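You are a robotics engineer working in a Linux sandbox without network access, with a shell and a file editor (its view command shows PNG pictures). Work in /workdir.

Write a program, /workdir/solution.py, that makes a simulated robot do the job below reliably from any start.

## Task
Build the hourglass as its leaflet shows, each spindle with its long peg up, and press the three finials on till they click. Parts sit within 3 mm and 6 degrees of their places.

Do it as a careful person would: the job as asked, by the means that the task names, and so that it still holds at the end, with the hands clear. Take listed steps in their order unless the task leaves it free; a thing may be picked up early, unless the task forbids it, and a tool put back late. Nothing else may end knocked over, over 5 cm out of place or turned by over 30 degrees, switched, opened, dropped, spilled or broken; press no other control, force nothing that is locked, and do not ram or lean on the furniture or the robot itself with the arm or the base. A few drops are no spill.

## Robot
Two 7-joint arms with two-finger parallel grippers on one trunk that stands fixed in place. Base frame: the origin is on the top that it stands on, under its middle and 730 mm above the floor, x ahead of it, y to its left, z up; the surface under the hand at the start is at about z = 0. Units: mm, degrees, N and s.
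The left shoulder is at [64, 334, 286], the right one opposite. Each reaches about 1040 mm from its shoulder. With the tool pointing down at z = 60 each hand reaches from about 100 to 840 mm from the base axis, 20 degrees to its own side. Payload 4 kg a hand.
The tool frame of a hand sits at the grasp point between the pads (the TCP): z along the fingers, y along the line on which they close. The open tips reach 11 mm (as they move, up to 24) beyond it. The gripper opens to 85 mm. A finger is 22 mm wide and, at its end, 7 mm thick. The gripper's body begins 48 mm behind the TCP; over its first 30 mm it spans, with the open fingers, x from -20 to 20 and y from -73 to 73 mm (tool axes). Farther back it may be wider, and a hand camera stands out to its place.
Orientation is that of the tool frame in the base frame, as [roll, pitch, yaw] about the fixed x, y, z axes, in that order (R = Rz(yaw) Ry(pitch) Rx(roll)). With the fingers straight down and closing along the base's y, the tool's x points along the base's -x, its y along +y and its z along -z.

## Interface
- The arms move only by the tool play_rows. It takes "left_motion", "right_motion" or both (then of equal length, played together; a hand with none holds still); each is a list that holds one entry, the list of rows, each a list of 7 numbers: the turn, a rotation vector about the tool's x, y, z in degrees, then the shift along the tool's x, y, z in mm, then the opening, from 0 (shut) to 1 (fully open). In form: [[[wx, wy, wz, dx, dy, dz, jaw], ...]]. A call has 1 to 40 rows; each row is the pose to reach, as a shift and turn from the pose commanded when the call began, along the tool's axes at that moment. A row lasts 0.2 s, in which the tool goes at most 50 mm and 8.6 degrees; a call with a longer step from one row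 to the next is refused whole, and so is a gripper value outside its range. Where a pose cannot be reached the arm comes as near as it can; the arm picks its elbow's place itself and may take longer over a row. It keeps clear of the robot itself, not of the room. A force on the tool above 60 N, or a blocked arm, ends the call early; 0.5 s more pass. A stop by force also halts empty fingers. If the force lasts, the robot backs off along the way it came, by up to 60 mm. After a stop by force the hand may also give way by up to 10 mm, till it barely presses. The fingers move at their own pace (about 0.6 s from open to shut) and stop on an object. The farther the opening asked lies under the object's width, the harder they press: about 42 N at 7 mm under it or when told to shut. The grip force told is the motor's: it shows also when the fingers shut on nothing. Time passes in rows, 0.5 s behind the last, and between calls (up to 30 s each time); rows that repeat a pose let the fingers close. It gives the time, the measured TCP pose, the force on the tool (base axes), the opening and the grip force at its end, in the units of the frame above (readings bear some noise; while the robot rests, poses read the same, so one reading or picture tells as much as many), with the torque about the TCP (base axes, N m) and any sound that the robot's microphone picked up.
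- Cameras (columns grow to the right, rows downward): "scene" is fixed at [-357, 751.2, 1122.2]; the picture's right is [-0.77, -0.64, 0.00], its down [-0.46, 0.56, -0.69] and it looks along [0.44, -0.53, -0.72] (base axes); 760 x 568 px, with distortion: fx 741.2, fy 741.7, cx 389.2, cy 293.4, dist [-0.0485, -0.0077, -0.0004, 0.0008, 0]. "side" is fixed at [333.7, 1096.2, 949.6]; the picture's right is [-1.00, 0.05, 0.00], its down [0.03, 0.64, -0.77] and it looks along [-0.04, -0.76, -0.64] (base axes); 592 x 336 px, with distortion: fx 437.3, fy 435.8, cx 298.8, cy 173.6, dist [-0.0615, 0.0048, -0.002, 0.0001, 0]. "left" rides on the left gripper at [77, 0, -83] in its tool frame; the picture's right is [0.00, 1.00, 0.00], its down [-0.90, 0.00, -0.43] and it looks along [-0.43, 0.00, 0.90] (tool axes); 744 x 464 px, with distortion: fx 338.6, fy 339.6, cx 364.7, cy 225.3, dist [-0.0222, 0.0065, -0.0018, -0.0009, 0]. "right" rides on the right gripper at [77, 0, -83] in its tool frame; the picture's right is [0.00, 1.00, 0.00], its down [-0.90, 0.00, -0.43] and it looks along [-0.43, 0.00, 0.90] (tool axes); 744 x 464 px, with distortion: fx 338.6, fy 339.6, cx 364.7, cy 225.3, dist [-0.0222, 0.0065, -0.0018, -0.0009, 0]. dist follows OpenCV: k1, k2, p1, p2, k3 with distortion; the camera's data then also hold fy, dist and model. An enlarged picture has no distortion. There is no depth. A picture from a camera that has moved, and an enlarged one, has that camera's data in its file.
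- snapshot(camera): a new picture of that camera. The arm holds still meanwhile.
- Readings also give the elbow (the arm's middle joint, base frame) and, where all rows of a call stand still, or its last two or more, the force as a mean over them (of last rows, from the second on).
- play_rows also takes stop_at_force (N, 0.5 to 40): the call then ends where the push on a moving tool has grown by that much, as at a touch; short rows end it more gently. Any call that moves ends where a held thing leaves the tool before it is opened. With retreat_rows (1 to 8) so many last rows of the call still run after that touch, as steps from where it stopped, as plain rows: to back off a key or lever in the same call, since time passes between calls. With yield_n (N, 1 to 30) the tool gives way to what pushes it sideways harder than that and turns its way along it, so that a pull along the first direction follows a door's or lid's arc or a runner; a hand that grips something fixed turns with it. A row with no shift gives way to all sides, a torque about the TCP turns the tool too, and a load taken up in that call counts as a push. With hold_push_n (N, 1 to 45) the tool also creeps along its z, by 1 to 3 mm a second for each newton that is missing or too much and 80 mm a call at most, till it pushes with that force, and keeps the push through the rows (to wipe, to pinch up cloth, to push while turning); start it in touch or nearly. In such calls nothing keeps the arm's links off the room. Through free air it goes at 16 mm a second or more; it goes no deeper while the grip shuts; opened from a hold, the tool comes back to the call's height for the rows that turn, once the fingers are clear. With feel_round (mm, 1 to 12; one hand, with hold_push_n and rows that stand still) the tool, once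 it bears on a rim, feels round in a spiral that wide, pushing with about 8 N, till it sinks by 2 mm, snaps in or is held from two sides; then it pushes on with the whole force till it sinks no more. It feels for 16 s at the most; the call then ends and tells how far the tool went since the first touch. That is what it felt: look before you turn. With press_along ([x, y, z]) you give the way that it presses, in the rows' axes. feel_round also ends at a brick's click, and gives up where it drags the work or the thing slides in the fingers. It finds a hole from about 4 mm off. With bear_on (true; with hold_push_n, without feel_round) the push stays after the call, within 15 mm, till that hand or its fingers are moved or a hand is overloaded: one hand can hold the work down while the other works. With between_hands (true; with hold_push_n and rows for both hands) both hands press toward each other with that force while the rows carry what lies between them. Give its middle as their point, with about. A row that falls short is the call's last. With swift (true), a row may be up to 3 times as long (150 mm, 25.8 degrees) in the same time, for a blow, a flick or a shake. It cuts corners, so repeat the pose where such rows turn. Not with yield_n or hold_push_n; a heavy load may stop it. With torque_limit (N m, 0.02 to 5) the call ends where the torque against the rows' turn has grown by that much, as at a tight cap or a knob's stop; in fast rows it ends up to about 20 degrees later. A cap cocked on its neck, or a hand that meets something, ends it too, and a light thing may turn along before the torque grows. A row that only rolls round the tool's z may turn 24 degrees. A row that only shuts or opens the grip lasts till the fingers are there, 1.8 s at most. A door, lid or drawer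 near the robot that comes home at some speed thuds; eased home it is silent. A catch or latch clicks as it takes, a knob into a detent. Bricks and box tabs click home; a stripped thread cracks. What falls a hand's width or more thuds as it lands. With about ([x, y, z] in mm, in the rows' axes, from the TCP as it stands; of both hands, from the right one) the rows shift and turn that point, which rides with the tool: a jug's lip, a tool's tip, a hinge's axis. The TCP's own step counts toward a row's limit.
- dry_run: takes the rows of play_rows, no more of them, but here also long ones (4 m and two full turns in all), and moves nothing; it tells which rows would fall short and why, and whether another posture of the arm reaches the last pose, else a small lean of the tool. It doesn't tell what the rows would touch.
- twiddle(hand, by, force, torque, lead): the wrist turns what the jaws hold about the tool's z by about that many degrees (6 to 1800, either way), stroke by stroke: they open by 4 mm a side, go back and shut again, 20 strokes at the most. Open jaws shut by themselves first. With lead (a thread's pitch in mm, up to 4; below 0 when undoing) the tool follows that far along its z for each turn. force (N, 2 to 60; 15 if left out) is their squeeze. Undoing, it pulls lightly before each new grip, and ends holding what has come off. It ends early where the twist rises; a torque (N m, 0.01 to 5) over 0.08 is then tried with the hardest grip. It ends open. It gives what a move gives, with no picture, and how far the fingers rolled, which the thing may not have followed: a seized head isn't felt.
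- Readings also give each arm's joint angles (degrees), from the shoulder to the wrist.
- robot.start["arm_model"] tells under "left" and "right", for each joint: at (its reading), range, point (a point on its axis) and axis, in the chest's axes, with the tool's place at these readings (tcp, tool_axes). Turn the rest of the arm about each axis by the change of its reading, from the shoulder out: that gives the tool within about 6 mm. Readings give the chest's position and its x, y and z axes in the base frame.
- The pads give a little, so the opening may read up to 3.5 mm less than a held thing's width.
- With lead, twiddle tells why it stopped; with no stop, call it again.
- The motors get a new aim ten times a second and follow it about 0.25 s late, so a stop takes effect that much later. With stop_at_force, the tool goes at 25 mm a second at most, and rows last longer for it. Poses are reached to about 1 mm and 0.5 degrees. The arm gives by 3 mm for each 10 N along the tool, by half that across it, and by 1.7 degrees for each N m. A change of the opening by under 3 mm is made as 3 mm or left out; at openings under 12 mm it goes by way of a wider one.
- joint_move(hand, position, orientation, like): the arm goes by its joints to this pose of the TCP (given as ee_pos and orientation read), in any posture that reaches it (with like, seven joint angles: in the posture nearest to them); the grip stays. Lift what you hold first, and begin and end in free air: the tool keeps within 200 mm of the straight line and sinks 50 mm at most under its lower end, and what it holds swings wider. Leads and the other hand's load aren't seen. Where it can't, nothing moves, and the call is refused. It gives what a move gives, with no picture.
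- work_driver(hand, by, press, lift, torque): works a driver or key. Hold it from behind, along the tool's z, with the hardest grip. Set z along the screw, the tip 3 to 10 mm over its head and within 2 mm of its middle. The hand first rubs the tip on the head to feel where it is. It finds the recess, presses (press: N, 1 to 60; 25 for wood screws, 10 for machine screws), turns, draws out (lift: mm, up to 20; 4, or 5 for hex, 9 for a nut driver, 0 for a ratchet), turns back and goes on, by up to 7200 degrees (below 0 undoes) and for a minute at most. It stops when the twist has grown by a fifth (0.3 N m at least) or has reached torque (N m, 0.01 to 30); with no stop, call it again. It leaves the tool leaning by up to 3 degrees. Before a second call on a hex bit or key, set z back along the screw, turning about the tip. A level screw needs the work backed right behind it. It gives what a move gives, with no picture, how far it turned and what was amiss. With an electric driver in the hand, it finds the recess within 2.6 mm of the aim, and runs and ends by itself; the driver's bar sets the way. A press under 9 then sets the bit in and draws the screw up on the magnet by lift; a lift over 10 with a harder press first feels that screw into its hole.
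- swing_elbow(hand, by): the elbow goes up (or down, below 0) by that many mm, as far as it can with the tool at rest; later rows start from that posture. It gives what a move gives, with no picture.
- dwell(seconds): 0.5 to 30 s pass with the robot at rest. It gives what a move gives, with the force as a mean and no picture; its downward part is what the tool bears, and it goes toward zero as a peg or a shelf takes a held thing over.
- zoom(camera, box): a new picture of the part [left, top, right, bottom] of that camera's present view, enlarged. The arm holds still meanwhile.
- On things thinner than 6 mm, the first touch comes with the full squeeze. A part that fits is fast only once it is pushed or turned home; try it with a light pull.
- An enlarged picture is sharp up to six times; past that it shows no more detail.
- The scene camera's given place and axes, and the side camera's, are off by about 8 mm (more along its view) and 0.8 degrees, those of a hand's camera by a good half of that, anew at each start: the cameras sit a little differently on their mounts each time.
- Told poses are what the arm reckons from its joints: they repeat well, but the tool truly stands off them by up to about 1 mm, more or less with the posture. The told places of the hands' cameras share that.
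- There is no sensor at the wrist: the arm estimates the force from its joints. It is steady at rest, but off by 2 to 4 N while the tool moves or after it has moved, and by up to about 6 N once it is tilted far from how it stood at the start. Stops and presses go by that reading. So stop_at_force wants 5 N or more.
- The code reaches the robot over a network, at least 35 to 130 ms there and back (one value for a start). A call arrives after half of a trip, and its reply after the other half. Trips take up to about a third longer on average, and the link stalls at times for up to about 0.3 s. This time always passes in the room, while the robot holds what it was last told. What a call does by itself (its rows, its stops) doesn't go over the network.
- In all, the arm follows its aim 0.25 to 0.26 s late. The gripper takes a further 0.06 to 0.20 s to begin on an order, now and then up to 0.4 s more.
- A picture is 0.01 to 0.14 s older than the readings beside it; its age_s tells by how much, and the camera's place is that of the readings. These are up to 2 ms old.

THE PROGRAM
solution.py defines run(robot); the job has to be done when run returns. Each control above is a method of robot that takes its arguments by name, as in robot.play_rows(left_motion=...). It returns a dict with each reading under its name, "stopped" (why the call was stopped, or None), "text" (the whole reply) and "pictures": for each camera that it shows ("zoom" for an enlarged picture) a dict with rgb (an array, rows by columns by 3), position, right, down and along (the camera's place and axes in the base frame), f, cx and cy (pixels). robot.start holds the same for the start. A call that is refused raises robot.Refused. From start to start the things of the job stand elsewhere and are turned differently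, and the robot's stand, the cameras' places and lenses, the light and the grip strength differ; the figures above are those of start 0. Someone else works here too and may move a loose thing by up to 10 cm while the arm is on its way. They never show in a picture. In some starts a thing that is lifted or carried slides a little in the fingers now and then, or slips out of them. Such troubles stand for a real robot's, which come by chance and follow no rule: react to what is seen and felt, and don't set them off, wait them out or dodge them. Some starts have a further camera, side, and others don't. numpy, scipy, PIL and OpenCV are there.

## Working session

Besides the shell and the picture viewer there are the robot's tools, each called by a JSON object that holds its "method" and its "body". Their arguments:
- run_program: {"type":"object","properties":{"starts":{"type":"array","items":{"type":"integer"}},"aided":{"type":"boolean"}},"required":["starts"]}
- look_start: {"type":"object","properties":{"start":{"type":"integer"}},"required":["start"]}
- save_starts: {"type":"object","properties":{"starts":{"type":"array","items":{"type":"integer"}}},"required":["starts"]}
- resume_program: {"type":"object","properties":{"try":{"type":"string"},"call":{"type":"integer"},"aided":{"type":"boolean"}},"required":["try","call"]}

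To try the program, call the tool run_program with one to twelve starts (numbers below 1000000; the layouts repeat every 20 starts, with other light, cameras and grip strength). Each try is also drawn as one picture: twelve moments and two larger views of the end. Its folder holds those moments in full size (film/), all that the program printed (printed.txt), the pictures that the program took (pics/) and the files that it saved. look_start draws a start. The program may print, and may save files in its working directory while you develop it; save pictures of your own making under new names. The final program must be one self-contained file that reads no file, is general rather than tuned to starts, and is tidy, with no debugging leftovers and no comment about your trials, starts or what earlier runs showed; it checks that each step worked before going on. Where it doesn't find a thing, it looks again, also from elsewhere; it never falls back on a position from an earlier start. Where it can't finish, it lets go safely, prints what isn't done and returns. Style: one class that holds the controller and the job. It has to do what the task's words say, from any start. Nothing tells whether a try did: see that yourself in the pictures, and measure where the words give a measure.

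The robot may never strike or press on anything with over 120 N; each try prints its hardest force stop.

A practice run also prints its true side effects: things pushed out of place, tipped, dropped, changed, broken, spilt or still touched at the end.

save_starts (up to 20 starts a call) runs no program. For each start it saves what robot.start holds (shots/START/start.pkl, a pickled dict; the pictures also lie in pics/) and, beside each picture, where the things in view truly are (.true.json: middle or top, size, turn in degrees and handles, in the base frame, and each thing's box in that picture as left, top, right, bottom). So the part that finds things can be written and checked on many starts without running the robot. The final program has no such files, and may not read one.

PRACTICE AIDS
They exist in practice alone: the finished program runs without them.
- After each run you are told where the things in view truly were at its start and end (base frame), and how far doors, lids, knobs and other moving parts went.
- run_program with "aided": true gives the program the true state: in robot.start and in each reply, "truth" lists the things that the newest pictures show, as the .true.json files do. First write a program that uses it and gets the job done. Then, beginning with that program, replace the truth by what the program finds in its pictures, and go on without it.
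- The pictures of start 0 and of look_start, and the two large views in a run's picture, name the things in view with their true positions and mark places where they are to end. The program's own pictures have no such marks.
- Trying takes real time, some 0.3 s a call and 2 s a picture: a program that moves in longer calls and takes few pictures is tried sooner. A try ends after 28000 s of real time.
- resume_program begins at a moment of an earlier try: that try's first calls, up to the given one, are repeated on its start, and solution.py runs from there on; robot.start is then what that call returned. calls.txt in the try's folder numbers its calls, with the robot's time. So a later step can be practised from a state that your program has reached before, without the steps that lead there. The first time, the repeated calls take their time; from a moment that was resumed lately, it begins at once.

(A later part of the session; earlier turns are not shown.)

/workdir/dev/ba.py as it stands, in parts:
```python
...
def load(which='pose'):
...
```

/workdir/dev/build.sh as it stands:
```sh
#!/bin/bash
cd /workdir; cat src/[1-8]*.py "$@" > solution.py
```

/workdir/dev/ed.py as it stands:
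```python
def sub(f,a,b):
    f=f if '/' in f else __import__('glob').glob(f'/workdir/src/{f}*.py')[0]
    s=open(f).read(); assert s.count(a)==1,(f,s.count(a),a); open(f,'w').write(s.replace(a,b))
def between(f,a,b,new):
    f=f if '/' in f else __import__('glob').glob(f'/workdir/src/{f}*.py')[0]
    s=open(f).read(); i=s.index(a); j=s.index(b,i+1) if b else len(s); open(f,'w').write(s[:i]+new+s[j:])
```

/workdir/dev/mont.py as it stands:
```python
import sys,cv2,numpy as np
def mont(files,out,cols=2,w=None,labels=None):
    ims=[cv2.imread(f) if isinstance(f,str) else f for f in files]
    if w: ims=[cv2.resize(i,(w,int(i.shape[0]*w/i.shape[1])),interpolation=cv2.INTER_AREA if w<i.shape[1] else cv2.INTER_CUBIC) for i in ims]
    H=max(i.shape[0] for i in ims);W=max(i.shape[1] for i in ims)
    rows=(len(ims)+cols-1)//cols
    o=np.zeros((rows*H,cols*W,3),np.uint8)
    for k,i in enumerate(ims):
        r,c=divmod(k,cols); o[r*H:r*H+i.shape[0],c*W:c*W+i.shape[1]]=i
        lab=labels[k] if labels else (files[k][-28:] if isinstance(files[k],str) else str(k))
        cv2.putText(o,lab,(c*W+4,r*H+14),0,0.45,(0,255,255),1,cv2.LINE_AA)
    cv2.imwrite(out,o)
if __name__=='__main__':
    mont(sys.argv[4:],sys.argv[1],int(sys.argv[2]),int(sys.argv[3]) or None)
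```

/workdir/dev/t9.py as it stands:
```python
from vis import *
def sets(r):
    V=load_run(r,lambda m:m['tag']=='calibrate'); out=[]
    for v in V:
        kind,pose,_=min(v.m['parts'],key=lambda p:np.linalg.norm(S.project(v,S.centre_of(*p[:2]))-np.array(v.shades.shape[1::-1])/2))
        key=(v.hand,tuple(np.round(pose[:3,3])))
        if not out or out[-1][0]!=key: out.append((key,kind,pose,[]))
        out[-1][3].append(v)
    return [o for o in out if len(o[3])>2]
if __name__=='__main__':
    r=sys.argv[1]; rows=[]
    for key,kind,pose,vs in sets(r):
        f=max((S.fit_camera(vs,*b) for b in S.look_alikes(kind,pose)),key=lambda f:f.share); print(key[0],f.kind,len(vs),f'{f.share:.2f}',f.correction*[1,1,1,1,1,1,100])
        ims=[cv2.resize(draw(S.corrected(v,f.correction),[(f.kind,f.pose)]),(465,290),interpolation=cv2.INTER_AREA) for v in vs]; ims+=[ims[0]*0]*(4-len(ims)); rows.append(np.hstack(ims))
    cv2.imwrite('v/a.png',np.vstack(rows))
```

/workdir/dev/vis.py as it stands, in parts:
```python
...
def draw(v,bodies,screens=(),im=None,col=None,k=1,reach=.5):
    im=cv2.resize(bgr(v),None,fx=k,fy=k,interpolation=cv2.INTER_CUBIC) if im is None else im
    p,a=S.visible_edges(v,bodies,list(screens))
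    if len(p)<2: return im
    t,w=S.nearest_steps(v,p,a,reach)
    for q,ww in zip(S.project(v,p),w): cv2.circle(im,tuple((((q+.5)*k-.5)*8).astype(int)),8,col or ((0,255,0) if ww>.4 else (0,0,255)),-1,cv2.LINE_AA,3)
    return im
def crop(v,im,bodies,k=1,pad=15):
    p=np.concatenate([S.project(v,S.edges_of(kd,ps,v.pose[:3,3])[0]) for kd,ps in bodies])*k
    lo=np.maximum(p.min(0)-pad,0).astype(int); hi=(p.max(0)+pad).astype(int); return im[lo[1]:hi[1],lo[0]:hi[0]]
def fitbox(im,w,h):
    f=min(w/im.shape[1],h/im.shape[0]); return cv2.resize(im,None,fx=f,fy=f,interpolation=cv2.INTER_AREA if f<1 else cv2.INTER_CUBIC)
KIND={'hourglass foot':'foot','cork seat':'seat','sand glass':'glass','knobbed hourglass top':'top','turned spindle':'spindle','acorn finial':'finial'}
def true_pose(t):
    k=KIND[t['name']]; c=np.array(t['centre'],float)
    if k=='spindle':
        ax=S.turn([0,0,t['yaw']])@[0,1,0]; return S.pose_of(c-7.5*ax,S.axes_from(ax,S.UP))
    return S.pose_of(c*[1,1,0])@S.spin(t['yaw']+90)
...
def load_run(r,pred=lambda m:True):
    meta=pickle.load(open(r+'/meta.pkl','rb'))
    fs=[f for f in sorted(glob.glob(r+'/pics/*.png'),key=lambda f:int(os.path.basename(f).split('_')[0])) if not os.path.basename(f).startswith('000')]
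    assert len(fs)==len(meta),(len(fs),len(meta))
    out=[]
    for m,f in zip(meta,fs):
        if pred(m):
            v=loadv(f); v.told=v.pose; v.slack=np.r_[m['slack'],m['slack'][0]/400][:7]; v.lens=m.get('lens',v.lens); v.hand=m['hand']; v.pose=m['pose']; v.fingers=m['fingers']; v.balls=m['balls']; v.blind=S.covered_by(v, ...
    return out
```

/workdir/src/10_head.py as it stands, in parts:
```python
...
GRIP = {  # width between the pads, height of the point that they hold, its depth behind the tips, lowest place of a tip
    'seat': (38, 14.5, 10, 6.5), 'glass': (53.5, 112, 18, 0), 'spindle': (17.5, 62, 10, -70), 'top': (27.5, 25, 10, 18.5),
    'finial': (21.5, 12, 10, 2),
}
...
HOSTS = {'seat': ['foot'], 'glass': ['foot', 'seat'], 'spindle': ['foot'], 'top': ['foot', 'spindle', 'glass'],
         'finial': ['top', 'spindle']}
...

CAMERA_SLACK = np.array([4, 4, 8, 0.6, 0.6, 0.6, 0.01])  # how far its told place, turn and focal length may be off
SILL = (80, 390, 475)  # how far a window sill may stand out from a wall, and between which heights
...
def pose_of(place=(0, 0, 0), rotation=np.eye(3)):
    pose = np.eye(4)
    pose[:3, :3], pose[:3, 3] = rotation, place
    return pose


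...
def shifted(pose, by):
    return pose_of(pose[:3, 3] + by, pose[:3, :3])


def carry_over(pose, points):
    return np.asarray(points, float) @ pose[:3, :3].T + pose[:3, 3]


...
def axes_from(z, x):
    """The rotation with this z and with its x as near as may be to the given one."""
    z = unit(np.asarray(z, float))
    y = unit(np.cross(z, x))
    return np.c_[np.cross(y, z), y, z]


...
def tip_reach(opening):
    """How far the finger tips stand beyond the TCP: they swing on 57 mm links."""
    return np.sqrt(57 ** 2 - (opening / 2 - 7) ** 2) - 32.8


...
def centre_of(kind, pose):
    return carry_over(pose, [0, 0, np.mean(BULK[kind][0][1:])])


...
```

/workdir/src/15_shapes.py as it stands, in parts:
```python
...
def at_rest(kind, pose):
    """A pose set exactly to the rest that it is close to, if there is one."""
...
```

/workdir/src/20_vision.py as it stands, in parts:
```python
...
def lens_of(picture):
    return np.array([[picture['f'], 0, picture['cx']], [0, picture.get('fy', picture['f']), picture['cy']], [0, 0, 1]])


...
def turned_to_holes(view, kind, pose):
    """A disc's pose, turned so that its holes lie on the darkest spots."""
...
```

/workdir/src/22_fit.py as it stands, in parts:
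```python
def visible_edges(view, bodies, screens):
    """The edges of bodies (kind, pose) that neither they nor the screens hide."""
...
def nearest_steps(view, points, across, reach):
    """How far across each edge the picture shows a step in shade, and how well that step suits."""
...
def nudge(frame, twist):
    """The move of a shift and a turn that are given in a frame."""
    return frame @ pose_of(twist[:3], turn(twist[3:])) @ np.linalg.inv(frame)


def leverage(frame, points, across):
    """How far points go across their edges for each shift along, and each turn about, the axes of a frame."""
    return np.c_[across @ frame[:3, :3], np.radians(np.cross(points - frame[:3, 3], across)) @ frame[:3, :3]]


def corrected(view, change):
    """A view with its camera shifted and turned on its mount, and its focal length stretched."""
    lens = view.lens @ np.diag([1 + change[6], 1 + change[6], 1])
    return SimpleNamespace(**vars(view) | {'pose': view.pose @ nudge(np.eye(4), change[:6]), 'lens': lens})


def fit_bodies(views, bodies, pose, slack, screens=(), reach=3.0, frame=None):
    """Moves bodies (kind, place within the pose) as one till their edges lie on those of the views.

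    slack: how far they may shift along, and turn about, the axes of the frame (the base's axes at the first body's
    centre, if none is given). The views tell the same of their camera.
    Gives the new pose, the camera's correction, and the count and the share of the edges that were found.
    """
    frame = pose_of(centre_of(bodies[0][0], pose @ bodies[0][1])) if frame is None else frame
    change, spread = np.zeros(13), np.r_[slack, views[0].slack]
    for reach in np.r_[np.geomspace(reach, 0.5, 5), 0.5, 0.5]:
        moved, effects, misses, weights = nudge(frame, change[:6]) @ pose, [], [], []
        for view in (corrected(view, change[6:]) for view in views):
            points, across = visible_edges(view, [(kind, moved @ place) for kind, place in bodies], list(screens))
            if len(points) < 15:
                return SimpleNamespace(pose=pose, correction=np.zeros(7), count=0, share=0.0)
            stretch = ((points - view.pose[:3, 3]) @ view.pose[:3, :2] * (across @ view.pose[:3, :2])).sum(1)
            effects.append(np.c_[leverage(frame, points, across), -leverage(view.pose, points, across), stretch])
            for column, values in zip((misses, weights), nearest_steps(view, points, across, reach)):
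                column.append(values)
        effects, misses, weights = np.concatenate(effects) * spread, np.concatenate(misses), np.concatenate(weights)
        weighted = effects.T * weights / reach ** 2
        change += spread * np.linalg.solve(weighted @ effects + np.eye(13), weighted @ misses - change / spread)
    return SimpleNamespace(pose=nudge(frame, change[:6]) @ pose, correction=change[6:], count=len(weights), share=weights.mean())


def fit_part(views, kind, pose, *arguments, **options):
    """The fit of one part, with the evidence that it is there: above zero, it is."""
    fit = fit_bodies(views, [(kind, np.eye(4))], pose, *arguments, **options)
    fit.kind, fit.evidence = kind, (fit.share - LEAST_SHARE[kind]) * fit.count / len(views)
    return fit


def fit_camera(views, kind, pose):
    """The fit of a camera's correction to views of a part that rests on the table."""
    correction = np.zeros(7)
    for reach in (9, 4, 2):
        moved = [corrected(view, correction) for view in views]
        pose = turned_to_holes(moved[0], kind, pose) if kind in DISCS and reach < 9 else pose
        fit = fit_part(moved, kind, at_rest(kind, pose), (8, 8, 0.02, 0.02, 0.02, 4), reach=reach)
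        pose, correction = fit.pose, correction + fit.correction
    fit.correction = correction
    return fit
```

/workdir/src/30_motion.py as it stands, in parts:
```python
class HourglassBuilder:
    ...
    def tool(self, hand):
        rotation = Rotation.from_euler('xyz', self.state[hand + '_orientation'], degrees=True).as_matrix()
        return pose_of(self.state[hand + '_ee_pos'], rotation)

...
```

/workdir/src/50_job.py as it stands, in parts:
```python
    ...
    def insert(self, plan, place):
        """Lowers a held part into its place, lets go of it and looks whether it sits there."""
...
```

View /workdir/v/a.png

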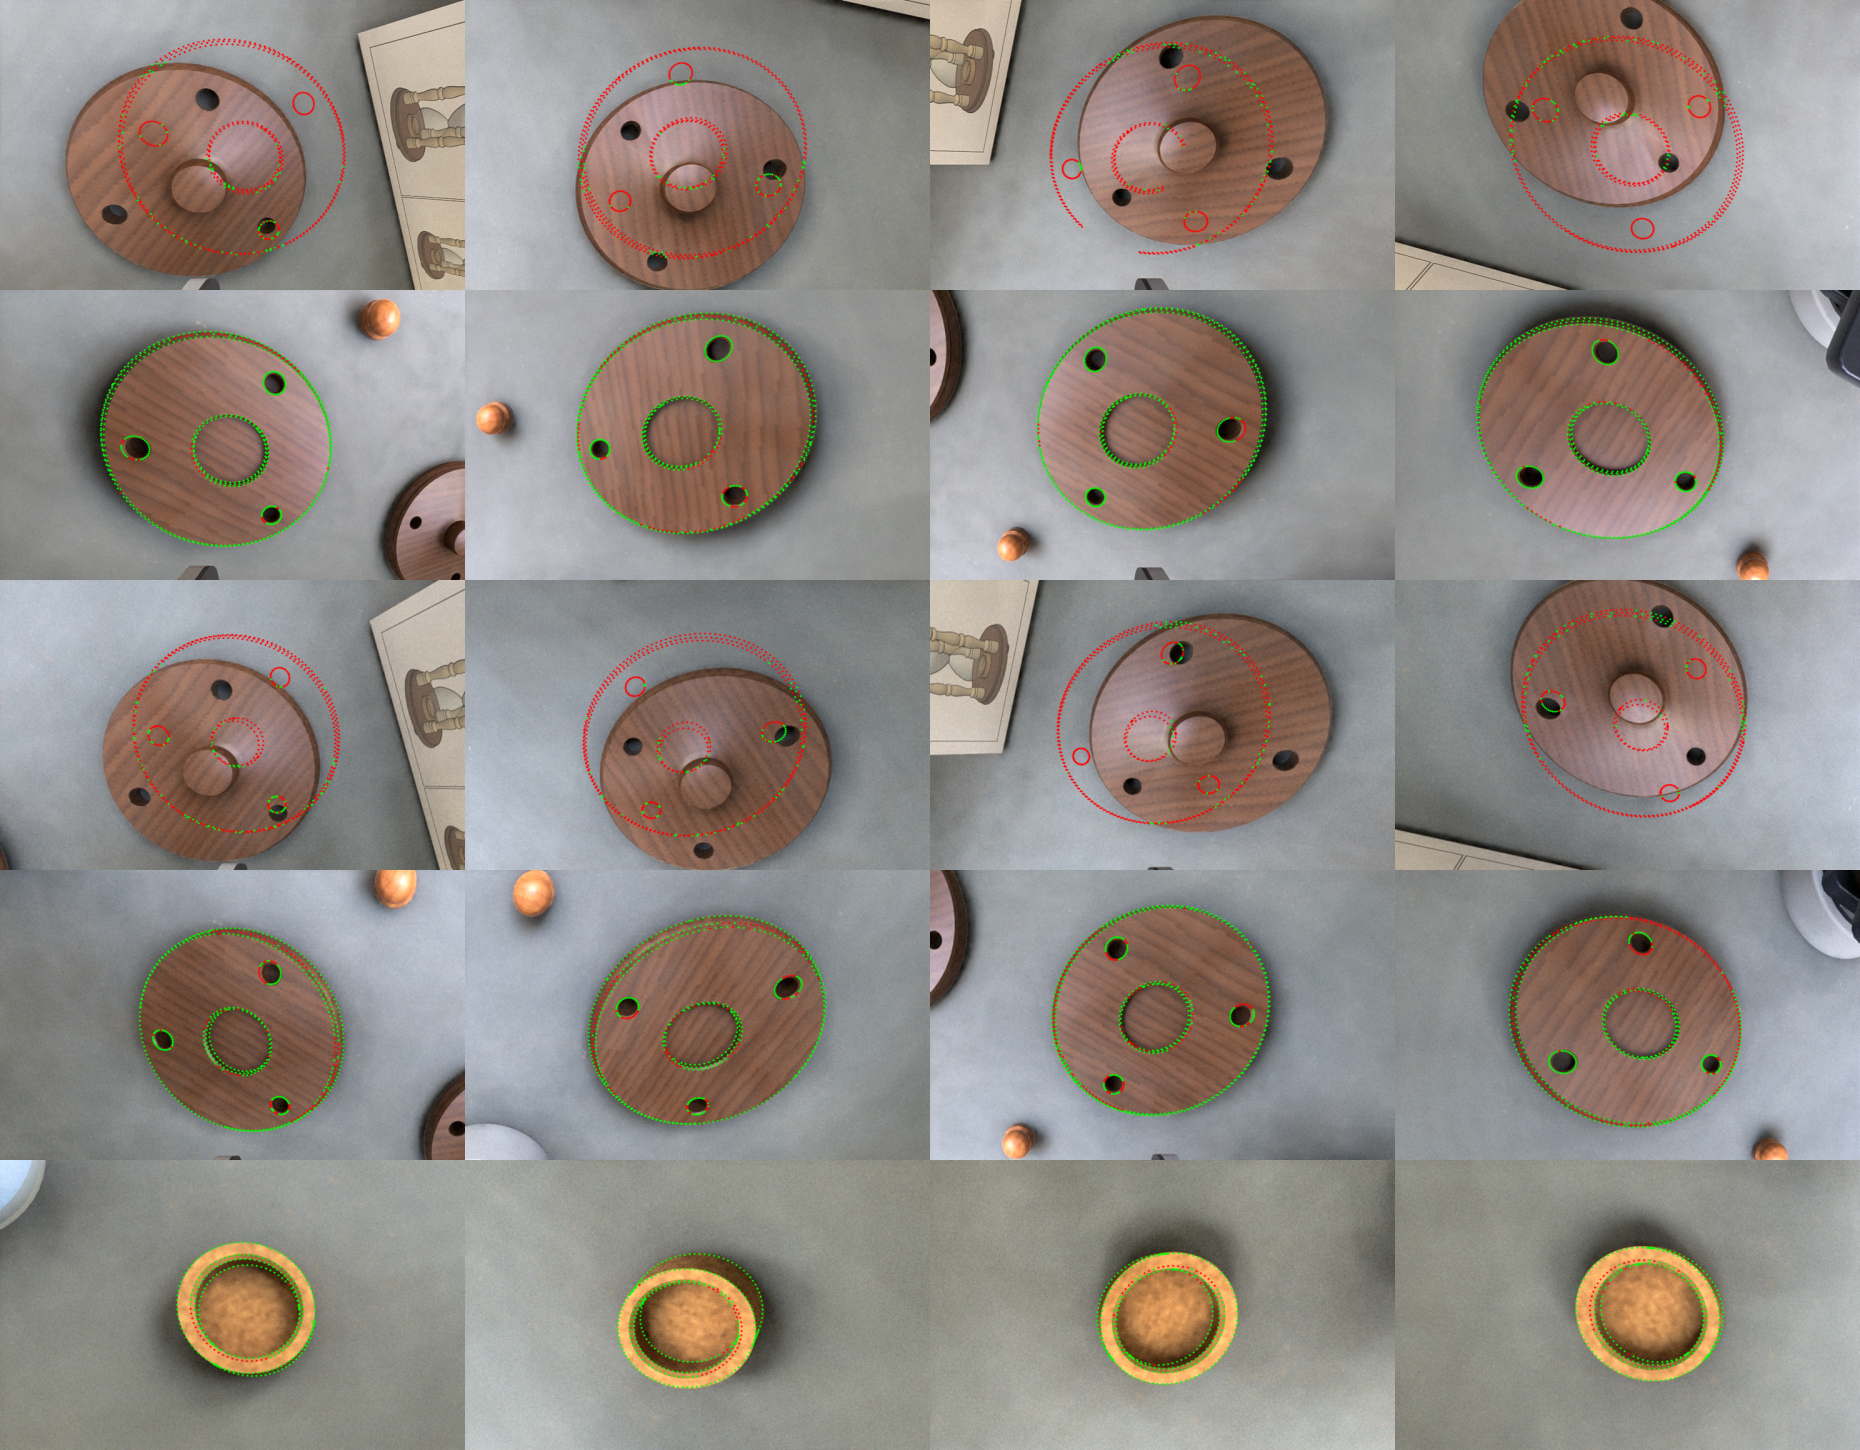

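```bash
cd /workdir && cat > dev/t10.py <<'EOF'
from t9 import *
from S_ import *
MID={'foot':11,'seat':7,'glass':72,'top':16,'spindle':7.5,'finial':12.5}
def truth(v,kind,pose):
    ts=[t for t in v.m['truth'] or [] if KIND.get(t['name'])==kind]
    if not ts: return None
    c=S.carry_over(pose,[0,0,MID[kind]]); t=min(ts,key=lambda t:np.linalg.norm(t['centre']-c)); return t
def off(v,kind,pose):
    t=truth(v,kind,pose); return None if t is None else S.carry_over(pose,[0,0,MID[kind]])-t['centre']
def raw(v):
    d=json.load(open(v.file[:-4]+'.json')); w=SimpleNamespace(**vars(v)); w.lens=S.lens_of(d); w.pose=v.m['tool']@MOUNT[v.hand]; w.slack=S.CAMERA_SLACK/1000; return w
def single(v,kind,pose):
    pose=pose.copy()
    for reach in (9,3):
        if kind in S.DISCS: pose=S.turned_to_holes(v,kind,pose)
        f=S.fit_part([v],kind,pose,(8,8,8,.3,.3,4),reach=reach); pose=f.pose
    return f
def solve(vs,fits,focal,sig=(.6,.6,1.),pri=(3,3,5,.4,.4,.4)):
    A=[];b=[]
    for v,f in zip(vs,fits):
        c=S.centre_of(f.kind,f.pose); ax=v.pose[:3,2]; rest=S.centre_of(f.kind,S.at_rest(f.kind,S.shifted(f.pose,[0,0,Z0[f.kind]-f.pose[2,3]])))[2]
        A.append(np.c_[S.leverage(v.pose,np.tile(c,(3,1)),np.eye(3)),ax*((c-v.pose[:3,3])@ax),-np.eye(3)[:,:2]]/np.array(sig)[:,None]); b.append(([0,0,rest]-c)/sig)
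    A=np.concatenate(A); b=np.concatenate(b); sp=np.r_[pri,focal,1e4,1e4]; A=A*sp
    x=np.linalg.solve(A.T@A+np.eye(9),A.T@b); return (x*sp)[:7],np.sqrt(np.mean((A@x-b)**2))
Z0={'foot':0,'top':0,'seat':0,'finial':0,'glass':0,'spindle':21}
r=sys.argv[1]; V=load_run(r,lambda m:m['tag'] in('take','insert'))
sets_=sets(r); MOUNT={}
for key,_,_,vs in sets_: MOUNT[key[0]]=np.linalg.inv(vs[0].m['tool'])@vs[0].m['pose']
C={}
for key,kind,pose,vs in sets_:
    t=min((t for v in vs for t in v.m['truth'] if t['name'] in KIND),key=lambda t:np.linalg.norm(t['centre']-S.centre_of(kind,pose))); kind=KIND[t['name']]; pose=S.shifted(true_pose(t),[4,-4,0])
    if key[0] in C: continue
    vs=[raw(v) for v in vs]; fits=[single(v,kind,pose) for v in vs]
    for v in vs: v.slack=S.CAMERA_SLACK*[1,1,1,1,1,1,1e-4]
    C[key[0]]=dict(none=np.zeros(7),old=S.fit_camera(vs,kind,pose).correction,two=solve(vs,fits,1e-6)[0],twof=solve(vs,fits,.007)[0])
    print(r[5:],key[0],kind,*[f'{f.share:.2f}' for f in fits],f'res {solve(vs,fits,.007)[1]:.2f}',*[f'\n    {k} {c*[1,1,1,1,1,1,100]}' for k,c in C[key[0]].items() if k!='none'])
R={}
for i,v in enumerate(V):
    if v.m['tag']=='take':
        c=[p for p in v.m['parts'] if not p[2]]; kind,pose,_=min(c,key=lambda p:np.linalg.norm(S.centre_of(*p[:2])[:2]-v.m['tool'][:2,3])); t=truth(v,kind,pose)
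        if t is None or np.linalg.norm(off(v,kind,pose))>20 or kind=='spindle' and t['centre'][2]<15: continue
        for k,c in C[v.hand].items():
            f=S.fit_part([S.corrected(raw(v),c)],kind,S.shifted(true_pose(t),[.5,.5,0]),(3,3,.3,.3,.3,3)); R.setdefault(('take',k),[]).append(off(v,kind,f.pose))
    elif v.m['load'] and i+1<len(V) and V[i+1].m['load'] and V[i+1].m['n']==v.m['n']+1:
        w=V[i+1]; kind,lp=w.m['load']; tool=v.m['tool']; built=[(k,p) for k,p,b in w.m['parts'] if b]; foot=[p for k,p in built if k=='foot'][0]
        if off(v,kind,tool@lp) is None or off(w,'foot',foot) is None: continue
        foot=S.shifted(foot,-off(w,'foot',foot))
        for k,c in C[v.hand].items():
            pads=tool@S.pose_of([0,0,S.tip_reach(S.GRIP[kind][0])-S.GRIP[kind][2]])
            f=S.fit_part([S.corrected(raw(v),c)],kind,S.shifted(tool@lp,-off(v,kind,tool@lp)),(1.5,.6,2.5,.5,3,1 if kind=='top' else 1e-3),reach=2,frame=pads)
            inv=np.linalg.inv([p for k_,p in built if k_=='foot'][0]); hosts=[(k_,inv@p) for k_,p in built if k_ in S.HOSTS[kind] and k_!='glass']
            g=S.fit_bodies([S.corrected(raw(w),c)],hosts,foot,(3,3,.5,.1,.1,3),[(kind,tool@lp)]+[(k_,p) for k_,p in built if k_ not in S.HOSTS[kind]])
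            R.setdefault(('rel',k),[]).append(off(v,kind,f.pose)-off(w,'foot',g.pose))
pickle.dump(R,open(r+'/cal.pkl','wb'))
EOF
touch dev/S_.py; dev/build.sh; export OMP_NUM_THREADS=1
ls -d runs/012_start* runs/013_start{2,8} | xargs -P2 -n1 python dev/t10.py 2>&1 | cut -c1-120
python - <<'EOF'
import pickle,glob,numpy as np
T={}
for f in glob.glob('/workdir/runs/*/cal.pkl'):
    for k,v in pickle.load(open(f,'rb')).items(): T.setdefault(k,[]).extend(v)
for k,v in T.items():
    v=np.array(v); l=np.hypot(v[:,0],v[:,1]); print(k,len(v),'lat rms %.2f q90 %.2f max %.2f  z mean %.2f sd %.2f'%(np.sqrt((l**2).mean()),np.quantile(l,.9),l.max(),v[:,2].mean(),v[:,2].std()))
EOF
```

```text
012_start11 left top 0.79 0.74 0.76 0.78 res 0.34 
    old [ 2.11  4.49 -4.57  0.21 -0.12  0.75  0.  ] 
    two [ 1.87  3.43 -4.58  0.    0.06  0.01  0.  ] 
    twof [ 1.87  3.45 -4.7   0.01  0.06  0.01  0.05]
012_start11 right top 0.77 0.74 0.77 0.76 res 0.25 
    old [1.02 0.22 2.21 0.11 0.3  0.31 0.  ] 
    two [ 1.44 -0.13  2.32  0.04  0.25  0.05  0.  ] 
    twof [ 1.43 -0.01  1.48  0.07  0.25  0.05  0.34]
012_start1 left foot 0.80 0.76 0.79 0.83 res 0.24 
    old [ 4.08  1.25 -2.64  0.16 -0.01  0.1   0.  ] 
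    two [ 3.43  0.67 -2.56  0.03  0.14  0.03  0.  ] 
    twof [ 3.43  0.7  -2.75  0.04  0.14  0.03  0.08]
012_start1 right foot 0.82 0.79 0.77 0.82 res 0.32 
    old [ 4.41 -2.73  8.68  0.51 -0.48 -0.01  0.  ] 
    two [ 2.78 -3.45  8.57  0.33 -0.1  -0.01  0.  ] 
    twof [ 2.77 -3.35  7.49  0.36 -0.09 -0.01  0.47]
012_start13 left foot 0.82 0.75 0.80 0.84 res 0.29 
    old [ 2.65  3.64  2.55  0.21 -0.24 -0.41  0.  ] 
    two [ 1.57  2.49  2.46 -0.05 -0.07 -0.01  0.  ] 
    twof [ 1.57  2.55  1.91 -0.03 -0.07 -0.01  0.23]
012_start13 right foot 0.85 0.83 0.81 0.85 res 0.33 
    old [-1.76  1.45 -0.26  0.05  0.58 -0.75  0.  ] 
    two [-0.79  1.12 -0.15 -0.01  0.22  0.03  0.  ] 
    twof [-0.81  1.2  -0.81  0.    0.23  0.04  0.26]
012_start14 left spindle 0.88 0.85 0.85 0.41 res 4.73 
    old [-4.49  0.51  6.95  0.03  0.43 -1.08  0.  ] 
    two [-4.8   1.94  2.1   0.43  0.48  0.13 -0.  ] 
    twof [-4.75  0.82 11.24  0.16  0.46  0.12 -3.87]
012_start14 right spindle 0.88 0.62 0.85 0.87 res 1.24 
    old [-0.2  -5.74 -3.01  0.12  0.22  1.47  0.  ] 
    two [ 0.84 -5.1  -4.35  0.15  0.17  0.03 -0.  ] 
    twof [ 0.93 -5.58 -1.07  0.05  0.15  0.02 -1.29]
012_start8 left spindle 0.82 0.86 0.83 res 0.32 
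    old [-1.82  2.46 -4.23  0.46  0.34 -0.56  0.  ] 
    two [-0.9   0.98 -4.28  0.17  0.06  0.01 -0.  ] 
    twof [-0.9   0.98 -4.19  0.17  0.06  0.01 -0.04]
012_start8 right foot 0.77 0.72 0.75 0.77 res 0.29 
    old [-1.2  -0.84 -9.06  0.12  0.03  1.71  0.  ] 
    two [-0.45 -0.91 -8.75  0.11  0.15  0.03 -0.  ] 
    twof [-0.45 -0.94 -8.56  0.1   0.15  0.03 -0.08]
012_start4 left foot 0.79 0.77 0.79 0.77 res 0.21 
    old [-1.32  4.26  3.11 -0.41  0.2  -0.13  0.  ] 
    two [-0.95  4.16  3.3  -0.41  0.1   0.02  0.  ] 
    twof [-0.94  4.35  2.2  -0.37  0.1   0.02  0.43]
012_start4 right top 0.82 0.80 0.81 0.82 res 0.20 
    old [ 0.74 -0.77  6.12  0.07  0.13  0.3   0.  ] 
    two [ 1.04 -0.91  6.15  0.04  0.11  0.02  0.  ] 
    twof [ 1.03 -0.82  5.21  0.06  0.11  0.02  0.4 ]
013_start2 left foot 0.83 0.80 0.82 0.86 res 0.70 
    old [-0.71  2.54 -1.   -0.02  0.04 -0.08 -0.  ] 
    two [-0.67  1.81 -0.07 -0.13  0.03 -0.08 -0.  ] 
    twof [-0.67  1.81 -0.05 -0.13  0.03 -0.08 -0.01]
013_start2 right top 0.83 0.79 0.81 0.85 res 0.41 
    old [ 0.28  0.23  5.21 -0.25 -0.14  0.14 -0.  ] 
    two [ 0.24  0.54  5.81 -0.14 -0.12  0.09  0.  ] 
    twof [ 0.24  0.59  5.09 -0.13 -0.12  0.1   0.33]
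013_start8 left spindle 0.84 0.83 0.87 0.85 res 0.25 
    old [-2.09  2.58 -3.75  0.52  0.25  0.29  0.  ] 
    two [-1.08  0.76 -3.84  0.1   0.07  0.18 -0.  ] 
    twof [-1.09  0.72 -3.4   0.09  0.07  0.17 -0.19]
013_start8 right foot 0.77 0.76 0.62 0.82 res 0.69 
    old [ -1.19   0.81 -10.02   0.36   0.29   0.25  -0.  ] 
    two [-0.6  -0.32 -9.32  0.11  0.21  0.1  -0.  ] 
    twof [-0.61 -0.39 -8.58  0.1   0.21  0.1  -0.32]
('take', 'none') 60 lat rms 2.97 q90 4.52 max 6.16  z mean -2.41 sd 6.45
('take', 'old') 60 lat rms 0.86 q90 1.24 max 1.53  z mean -2.44 sd 6.39
('take', 'two') 60 lat rms 1.01 q90 1.49 max 2.07  z mean -2.28 sd 6.31
('take', 'twof') 60 lat rms 0.93 q90 1.42 max 1.79  z mean -2.35 sd 6.26
('rel', 'none') 74 lat rms 1.49 q90 2.36 max 3.55  z mean -0.09 sd 1.78
('rel', 'old') 74 lat rms 1.27 q90 1.87 max 2.41  z mean -1.26 sd 1.15
('rel', 'two') 74 lat rms 1.18 q90 1.67 max 2.85  z mean -1.21 sd 1.29
('rel', 'twof') 74 lat rms 1.17 q90 1.77 max 2.84  z mean -1.20 sd 1.32
```

```bash
cd /workdir && python - <<'EOF'
import re
s=open('dev/t10.py').read()
s=s.replace("R.setdefault(('rel',k),[]).append(off(v,kind,f.pose)-off(w,'foot',g.pose))","ax=S.axes_from(S.UP,tool[:3,0]); R.setdefault(('rel',k),[]).append((off(v,kind,f.pose)-off(w,'foot',g.pose))@ax)\n            if k=='old': R.setdefault(('load',kind),[]).append(off(v,kind,f.pose)@ax); R.setdefault(('host',kind),[]).append(off(w,'foot',g.pose)@ax); R.setdefault(('diff',kind),[]).append(R['rel',k][-1])")
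open('dev/t10.py','w').write(s)
import pickle; m=pickle.load(open('runs/012_start1/meta.pkl','rb')); print(m[-5]['truth'][:3])
EOF
export OMP_NUM_THREADS=1
ls -d runs/012_start* runs/013_start{2,8} | xargs -P2 -n1 python dev/t10.py >/dev/null
cat > dev/t11.py <<'EOF'
import pickle,glob,numpy as np
np.set_printoptions(precision=2,suppress=True)
T={}
for f in glob.glob('/workdir/runs/*/cal.pkl'):
    for k,v in pickle.load(open(f,'rb')).items(): T.setdefault(k,[]).extend(v)
for k,v in sorted(T.items()):
    v=np.array(v); l=np.hypot(v[:,0],v[:,1]); print(k,len(v),'lat rms %.2f q90 %.2f max %.2f'%(np.sqrt((l**2).mean()),np.quantile(l,.9),l.max()),'mean',v.mean(0),'sd',v.std(0))
EOF
python dev/t11.py
```

```text
[{'name': 'hourglass foot', 'centre': [306.0, -104.0, 11.0], 'size': [122.0, 122.0, 22.0], 'yaw': -72.0, 'tilt': 0, 'foot_top_z': [0.0, 22.0]}, {'name': 'cork seat', 'centre': [306.0, -105.0, 24.0], 'size': [37.0, 37.0, 14.0], 'yaw': -92.0, 'tilt': 0, 'foot_top_z': [17.0, 31.0]}, {'name': 'sand glass', 'centre': [306.0, -104.0, 94.0], 'size': [53.0, 53.0, 144.0], 'yaw': 50.0, 'tilt': 0, 'foot_top_z': [22.0, 166.0]}]
('diff', 'finial') 12 lat rms 1.01 q90 1.47 max 1.79 mean [-0.3  -0.03 -0.85] sd [0.68 0.68 0.58]
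('diff', 'glass') 13 lat rms 0.75 q90 1.19 max 1.53 mean [ 0.06  0.11 -1.28] sd [0.4  0.63 0.3 ]
('diff', 'seat') 16 lat rms 0.83 q90 1.49 max 1.63 mean [-0.26 -0.24  0.15] sd [0.64 0.39 1.17]
('diff', 'spindle') 29 lat rms 1.69 q90 2.04 max 2.41 mean [-1.46  0.29 -2.22] sd [0.36 0.71 0.49]
('diff', 'top') 4 lat rms 1.25 q90 1.43 max 1.44 mean [ 0.47  0.15 -1.14] sd [0.36 1.1  0.91]
('host', 'finial') 12 lat rms 1.26 q90 1.50 max 2.65 mean [ 0.11  0.24 -0.3 ] sd [0.85 0.9  0.7 ]
('host', 'glass') 13 lat rms 0.86 q90 1.39 max 1.54 mean [ 0.27 -0.17  0.99] sd [0.53 0.6  0.63]
('host', 'seat') 16 lat rms 1.50 q90 2.20 max 2.27 mean [ 0.64  0.74 -0.22] sd [0.78 0.82 0.41]
('host', 'spindle') 29 lat rms 1.20 q90 1.65 max 1.93 mean [ 0.42 -0.45  0.44] sd [0.41 0.95 0.41]
('host', 'top') 4 lat rms 1.34 q90 1.48 max 1.58 mean [-0.37  0.04  0.5 ] sd [0.84 0.97 0.59]
('load', 'finial') 12 lat rms 0.80 q90 1.06 max 1.17 mean [-0.2   0.2  -1.15] sd [0.44 0.61 0.7 ]
('load', 'glass') 13 lat rms 0.77 q90 1.06 max 1.09 mean [ 0.33 -0.05 -0.3 ] sd [0.63 0.28 0.53]
('load', 'seat') 16 lat rms 1.33 q90 1.88 max 2.15 mean [ 0.38  0.5  -0.07] sd [0.94 0.69 1.27]
('load', 'spindle') 29 lat rms 1.20 q90 1.60 max 1.85 mean [-1.04 -0.15 -1.79] sd [0.43 0.38 0.61]
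('load', 'top') 4 lat rms 0.83 q90 1.20 max 1.42 mean [ 0.1   0.2  -0.64] sd [0.75 0.28 0.45]
('rel', 'none') 74 lat rms 1.49 q90 2.36 max 3.55 mean [ 0.15 -0.21 -0.09] sd [1.17 0.89 1.78]
('rel', 'old') 74 lat rms 1.27 q90 1.87 max 2.41 mean [-0.64  0.09 -1.26] sd [0.85 0.69 1.15]
('rel', 'two') 74 lat rms 1.18 q90 1.67 max 2.85 mean [-0.48 -0.12 -1.21] sd [0.85 0.65 1.29]
('rel', 'twof') 74 lat rms 1.17 q90 1.77 max 2.84 mean [-0.48 -0.11 -1.2 ] sd [0.83 0.66 1.32]
('take', 'none') 60 lat rms 2.97 q90 4.52 max 6.16 mean [ 0.12  0.27 -2.41] sd [1.97 2.2  6.45]
('take', 'old') 60 lat rms 0.86 q90 1.24 max 1.53 mean [-0.03 -0.12 -2.44] sd [0.61 0.59 6.39]
('take', 'two') 60 lat rms 1.01 q90 1.49 max 2.07 mean [ 0.05 -0.18 -2.28] sd [0.73 0.67 6.31]
('take', 'twof') 60 lat rms 0.93 q90 1.42 max 1.79 mean [ 0.01 -0.14 -2.35] sd [0.66 0.64 6.26]
```

```bash
cd /workdir && cat > /tmp/e1.py <<'EOF'
import sys; sys.path.insert(0,'/workdir/dev')
from ed import *
between('22','def corrected(view, change):','def fit_part(','''def corrected(view, change):
    """A view with its camera shifted and turned on its mount."""
    return SimpleNamespace(**vars(view) | {'pose': view.pose @ nudge(np.eye(4), change)})


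def fit_bodies(views, bodies, pose, slack, screens=(), reach=3.0, frame=None):
    """Moves bodies (kind, place within the pose) as one till their edges lie on those of the views.

    slack: how far they may shift along, and turn about, the axes of the frame (the base's axes at the first body's
    centre, if none is given). The views tell the same of their camera. Blur may swell all outlines a little.
    Gives the new pose, the camera's correction, and the count and the share of the edges that were found.
    """
    frame = pose_of(centre_of(bodies[0][0], pose @ bodies[0][1])) if frame is None else frame
    change, spread = np.zeros(13), np.r_[slack, views[0].slack, SWELLING]
    for reach in np.r_[np.geomspace(reach, 0.5, 5), 0.5, 0.5]:
        moved, effects, misses, weights = nudge(frame, change[:6]) @ pose, [], [], []
        for view in (corrected(view, change[6:12]) for view in views):
            points, across = visible_edges(view, [(kind, moved @ place) for kind, place in bodies], list(screens))
            if len(points) < 15:
                return SimpleNamespace(pose=pose, correction=np.zeros(6), count=0, share=0.0)
            effects.append(np.c_[leverage(frame, points, across), -leverage(view.pose, points, across), np.ones(len(points))])
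            for column, values in zip((misses, weights), nearest_steps(view, points + change[12] * across, across, reach)):
                column.append(values)
        effects, misses, weights = np.concatenate(effects) * spread, np.concatenate(misses), np.concatenate(weights)
        weighted = effects.T * weights / reach ** 2
        change += spread * np.linalg.solve(weighted @ effects + np.eye(13), weighted @ misses - change / spread)
    return SimpleNamespace(pose=nudge(frame, change[:6]) @ pose, correction=change[6:12], count=len(weights), share=weights.mean(), swell=change[12])


''')
sub('22','correction = np.zeros(7)\n    for reach in (9','correction = np.zeros(6)\n    for reach in (9')
sub('10',"CAMERA_SLACK = np.array([4, 4, 8, 0.6, 0.6, 0.6, 0.01])  # how far its told place, turn and focal length may be off","CAMERA_SLACK = np.array([4, 4, 8, 0.6, 0.6, 0.6])  # how far its told place and turn may be off\nSWELLING = 0.1  # how far outlines may seem to lie outside the true ones")
EOF
python /tmp/e1.py; dev/build.sh
python - <<'EOF'
s=open('/workdir/dev/vis.py').read()
s=s.replace("v.slack=np.r_[m['slack'],m['slack'][0]/400][:7]; v.lens=m.get('lens',v.lens)","v.slack=np.array(m['slack'])[:6]")
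open('/workdir/dev/vis.py','w').write(s)
s=open('/workdir/dev/t10.py').read()
a=s.index("    vs=[raw(v) for v in vs]; fits="); b=s.index("R={}")
s=s[:a]+"""    vs=[raw(v) for v in vs]
    for v in vs: v.slack=S.CAMERA_SLACK
    f=S.fit_camera(vs,kind,pose); C[key[0]]=dict(old=f.correction); print(r[5:],key[0],kind,f'{f.share:.2f} swell {f.swell:.2f}',f.correction)
"""+s[b:]
s=s.replace("R.setdefault(('load',kind),[])","R.setdefault(('swell',kind),[]).append([f.swell,g.swell,f.share]); R.setdefault(('load',kind),[])")
s=s.replace("r=sys.argv[1];","S.SWELLING=float(os.environ.get('SW',.1)); r=sys.argv[1];")
open('/workdir/dev/t10.py','w').write(s)
EOF
export OMP_NUM_THREADS=1
for sw in 0.1; do ls -d runs/012_start* runs/013_start{2,8} | SW=$sw xargs -P2 -n1 python dev/t10.py; python dev/t11.py; done
```

```text
012_start1 left foot 0.77 swell 0.11 [ 4.01  1.58 -2.89  0.21 -0.02  0.23]
012_start1 right foot 0.76 swell 0.13 [ 4.37 -2.5   8.28  0.53 -0.54  0.42]
012_start11 left top 0.76 swell 0.18 [ 2.14  4.59 -5.25  0.21 -0.1   0.61]
012_start11 right top 0.75 swell 0.13 [0.98 0.3  1.71 0.11 0.32 0.25]
012_start13 left foot 0.78 swell 0.05 [ 2.64  3.66  2.41  0.21 -0.23 -0.44]
012_start13 right foot 0.80 swell 0.03 [-1.75  1.46 -0.33  0.05  0.57 -0.72]
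012_start14 left spindle 0.85 swell 0.02 [-4.48  0.53  6.9   0.03  0.43 -1.12]
012_start14 right spindle 0.86 swell 0.01 [-0.19 -5.73 -3.05  0.12  0.23  1.42]
012_start8 left spindle 0.84 swell 0.04 [-1.84  2.49 -4.36  0.46  0.33 -0.5 ]
012_start8 right foot 0.71 swell 0.20 [-1.33 -0.44 -9.78  0.16  0.44 -0.57]
012_start4 left foot 0.77 swell 0.09 [-1.32  4.35  2.87 -0.4   0.19 -0.04]
012_start4 right top 0.79 swell 0.05 [ 0.75 -0.75  5.95  0.07  0.13  0.31]
013_start8 left spindle 0.85 swell 0.05 [-2.09  2.58 -3.78  0.52  0.25  0.29]
013_start8 right foot 0.73 swell 0.23 [ -1.29   0.16 -10.54   0.2    0.31   0.25]
013_start2 left foot 0.74 swell 0.42 [-0.86  3.4  -1.64  0.15  0.08 -0.07]
013_start2 right top 0.80 swell 0.17 [ 0.29  0.3   4.94 -0.24 -0.14  0.14]
('diff', 'finial') 12 lat rms 0.91 q90 1.38 max 1.50 mean [-0.03  0.01 -0.5 ] sd [0.64 0.65 0.43]
('diff', 'glass') 13 lat rms 0.73 q90 1.12 max 1.46 mean [-0.17  0.15 -0.95] sd [0.33 0.61 0.35]
('diff', 'seat') 16 lat rms 0.88 q90 1.66 max 1.79 mean [0.04 0.06 0.67] sd [0.82 0.32 1.34]
('diff', 'spindle') 29 lat rms 1.73 q90 2.10 max 2.48 mean [-1.5   0.21 -2.13] sd [0.41 0.71 0.58]
('diff', 'top') 4 lat rms 1.19 q90 1.41 max 1.45 mean [ 0.4   0.37 -1.02] sd [0.42 0.97 0.65]
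('host', 'finial') 12 lat rms 1.18 q90 1.51 max 2.49 mean [-0.08  0.25 -0.42] sd [0.76 0.87 0.58]
('host', 'glass') 13 lat rms 0.86 q90 1.38 max 1.54 mean [ 0.29 -0.12  1.02] sd [0.47 0.64 0.58]
('host', 'seat') 16 lat rms 1.02 q90 1.35 max 1.40 mean [ 0.61 -0.23  0.22] sd [0.67 0.4  0.47]
('host', 'spindle') 29 lat rms 1.17 q90 1.60 max 1.76 mean [ 0.42 -0.32  0.4 ] sd [0.37 0.97 0.28]
('host', 'top') 4 lat rms 1.25 q90 1.48 max 1.59 mean [-0.36 -0.09  0.44] sd [0.8  0.89 0.38]
('load', 'finial') 12 lat rms 0.73 q90 1.06 max 1.10 mean [-0.11  0.26 -0.92] sd [0.38 0.56 0.61]
('load', 'glass') 13 lat rms 0.65 q90 0.86 max 1.37 mean [0.12 0.02 0.07] sd [0.57 0.29 0.79]
('load', 'seat') 16 lat rms 1.36 q90 2.37 max 2.83 mean [ 0.66 -0.18  0.89] sd [1.1  0.43 1.55]
('load', 'spindle') 29 lat rms 1.21 q90 1.67 max 1.84 mean [-1.09 -0.11 -1.73] sd [0.34 0.4  0.58]
('load', 'top') 4 lat rms 0.86 q90 1.16 max 1.31 mean [ 0.04  0.28 -0.58] sd [0.73 0.35 0.37]
('rel', 'old') 74 lat rms 1.28 q90 1.94 max 2.48 mean [-0.59  0.14 -0.99] sd [0.93 0.64 1.32]
('swell', 'finial') 12 lat rms 0.10 q90 0.15 max 0.17 mean [-0.01  0.09  0.83] sd [0.01 0.05 0.03]
('swell', 'glass') 13 lat rms 0.13 q90 0.18 max 0.19 mean [0.02 0.1  0.65] sd [0.06 0.07 0.05]
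('swell', 'seat') 16 lat rms 0.10 q90 0.15 max 0.25 mean [-0.06  0.04  0.72] sd [0.06 0.03 0.11]
('swell', 'spindle') 29 lat rms 0.08 q90 0.12 max 0.22 mean [0.03 0.05 0.71] sd [0.03 0.05 0.07]
('swell', 'top') 4 lat rms 0.12 q90 0.14 max 0.14 mean [0.07 0.09 0.83] sd [0.02 0.02 0.01]
('take', 'old') 60 lat rms 1.00 q90 1.50 max 1.82 mean [ 0.03 -0.02 -2.42] sd [0.71 0.7  6.25]
```

```bash
cd /workdir && cat > dev/t12.py <<'EOF'
from vis import *
ims=[]
for r in sys.argv[1:]:
    V=load_run(r,lambda m:m['tag']=='insert' and m['load'] and m['load'][0]=='spindle')
    v,w=V[0],V[1]; kind,lp=w.m['load']; tool=v.m['tool']; pose=tool@lp
    t=min((t for t in v.m['truth'] if 'turned spindle'==t['name']),key=lambda t:np.linalg.norm(t['centre']-pose[:3,3])); o=S.carry_over(pose,[0,0,7.5])-t['centre']; print(o,t)
    for p in (pose,S.shifted(pose,-o)):
        im=draw(v,[(kind,p)],k=2); ims.append(fitbox(crop(v,im,[(kind,p)],2),900,800))
h=max(i.shape[0] for i in ims); cv2.imwrite('v/a.png',np.hstack([np.pad(i,((0,h-i.shape[0]),(0,4),(0,0))) for i in ims]))
EOF
python dev/t12.py runs/012_start1 runs/012_start4 runs/012_start14
```

```text
[-0.11  1.02 -1.72] {'name': 'turned spindle', 'centre': [290.0, -174.0, 135.0], 'size': [18.0, 18.0, 177.0], 'yaw': -117.0, 'tilt': 1, 'foot_top_z': [47.0, 224.0]}
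[-0.38 -1.37 -1.63] {'name': 'turned spindle', 'centre': [487.0, 107.0, 136.0], 'size': [18.0, 18.0, 177.0], 'yaw': -89.0, 'tilt': 0, 'foot_top_z': [48.0, 225.0]}
[-0.02  0.42 -0.41] {'name': 'turned spindle', 'centre': [461.0, -534.0, 136.0], 'size': [18.0, 18.0, 177.0], 'yaw': -162.0, 'tilt': 1, 'foot_top_z': [47.0, 225.0]}
```

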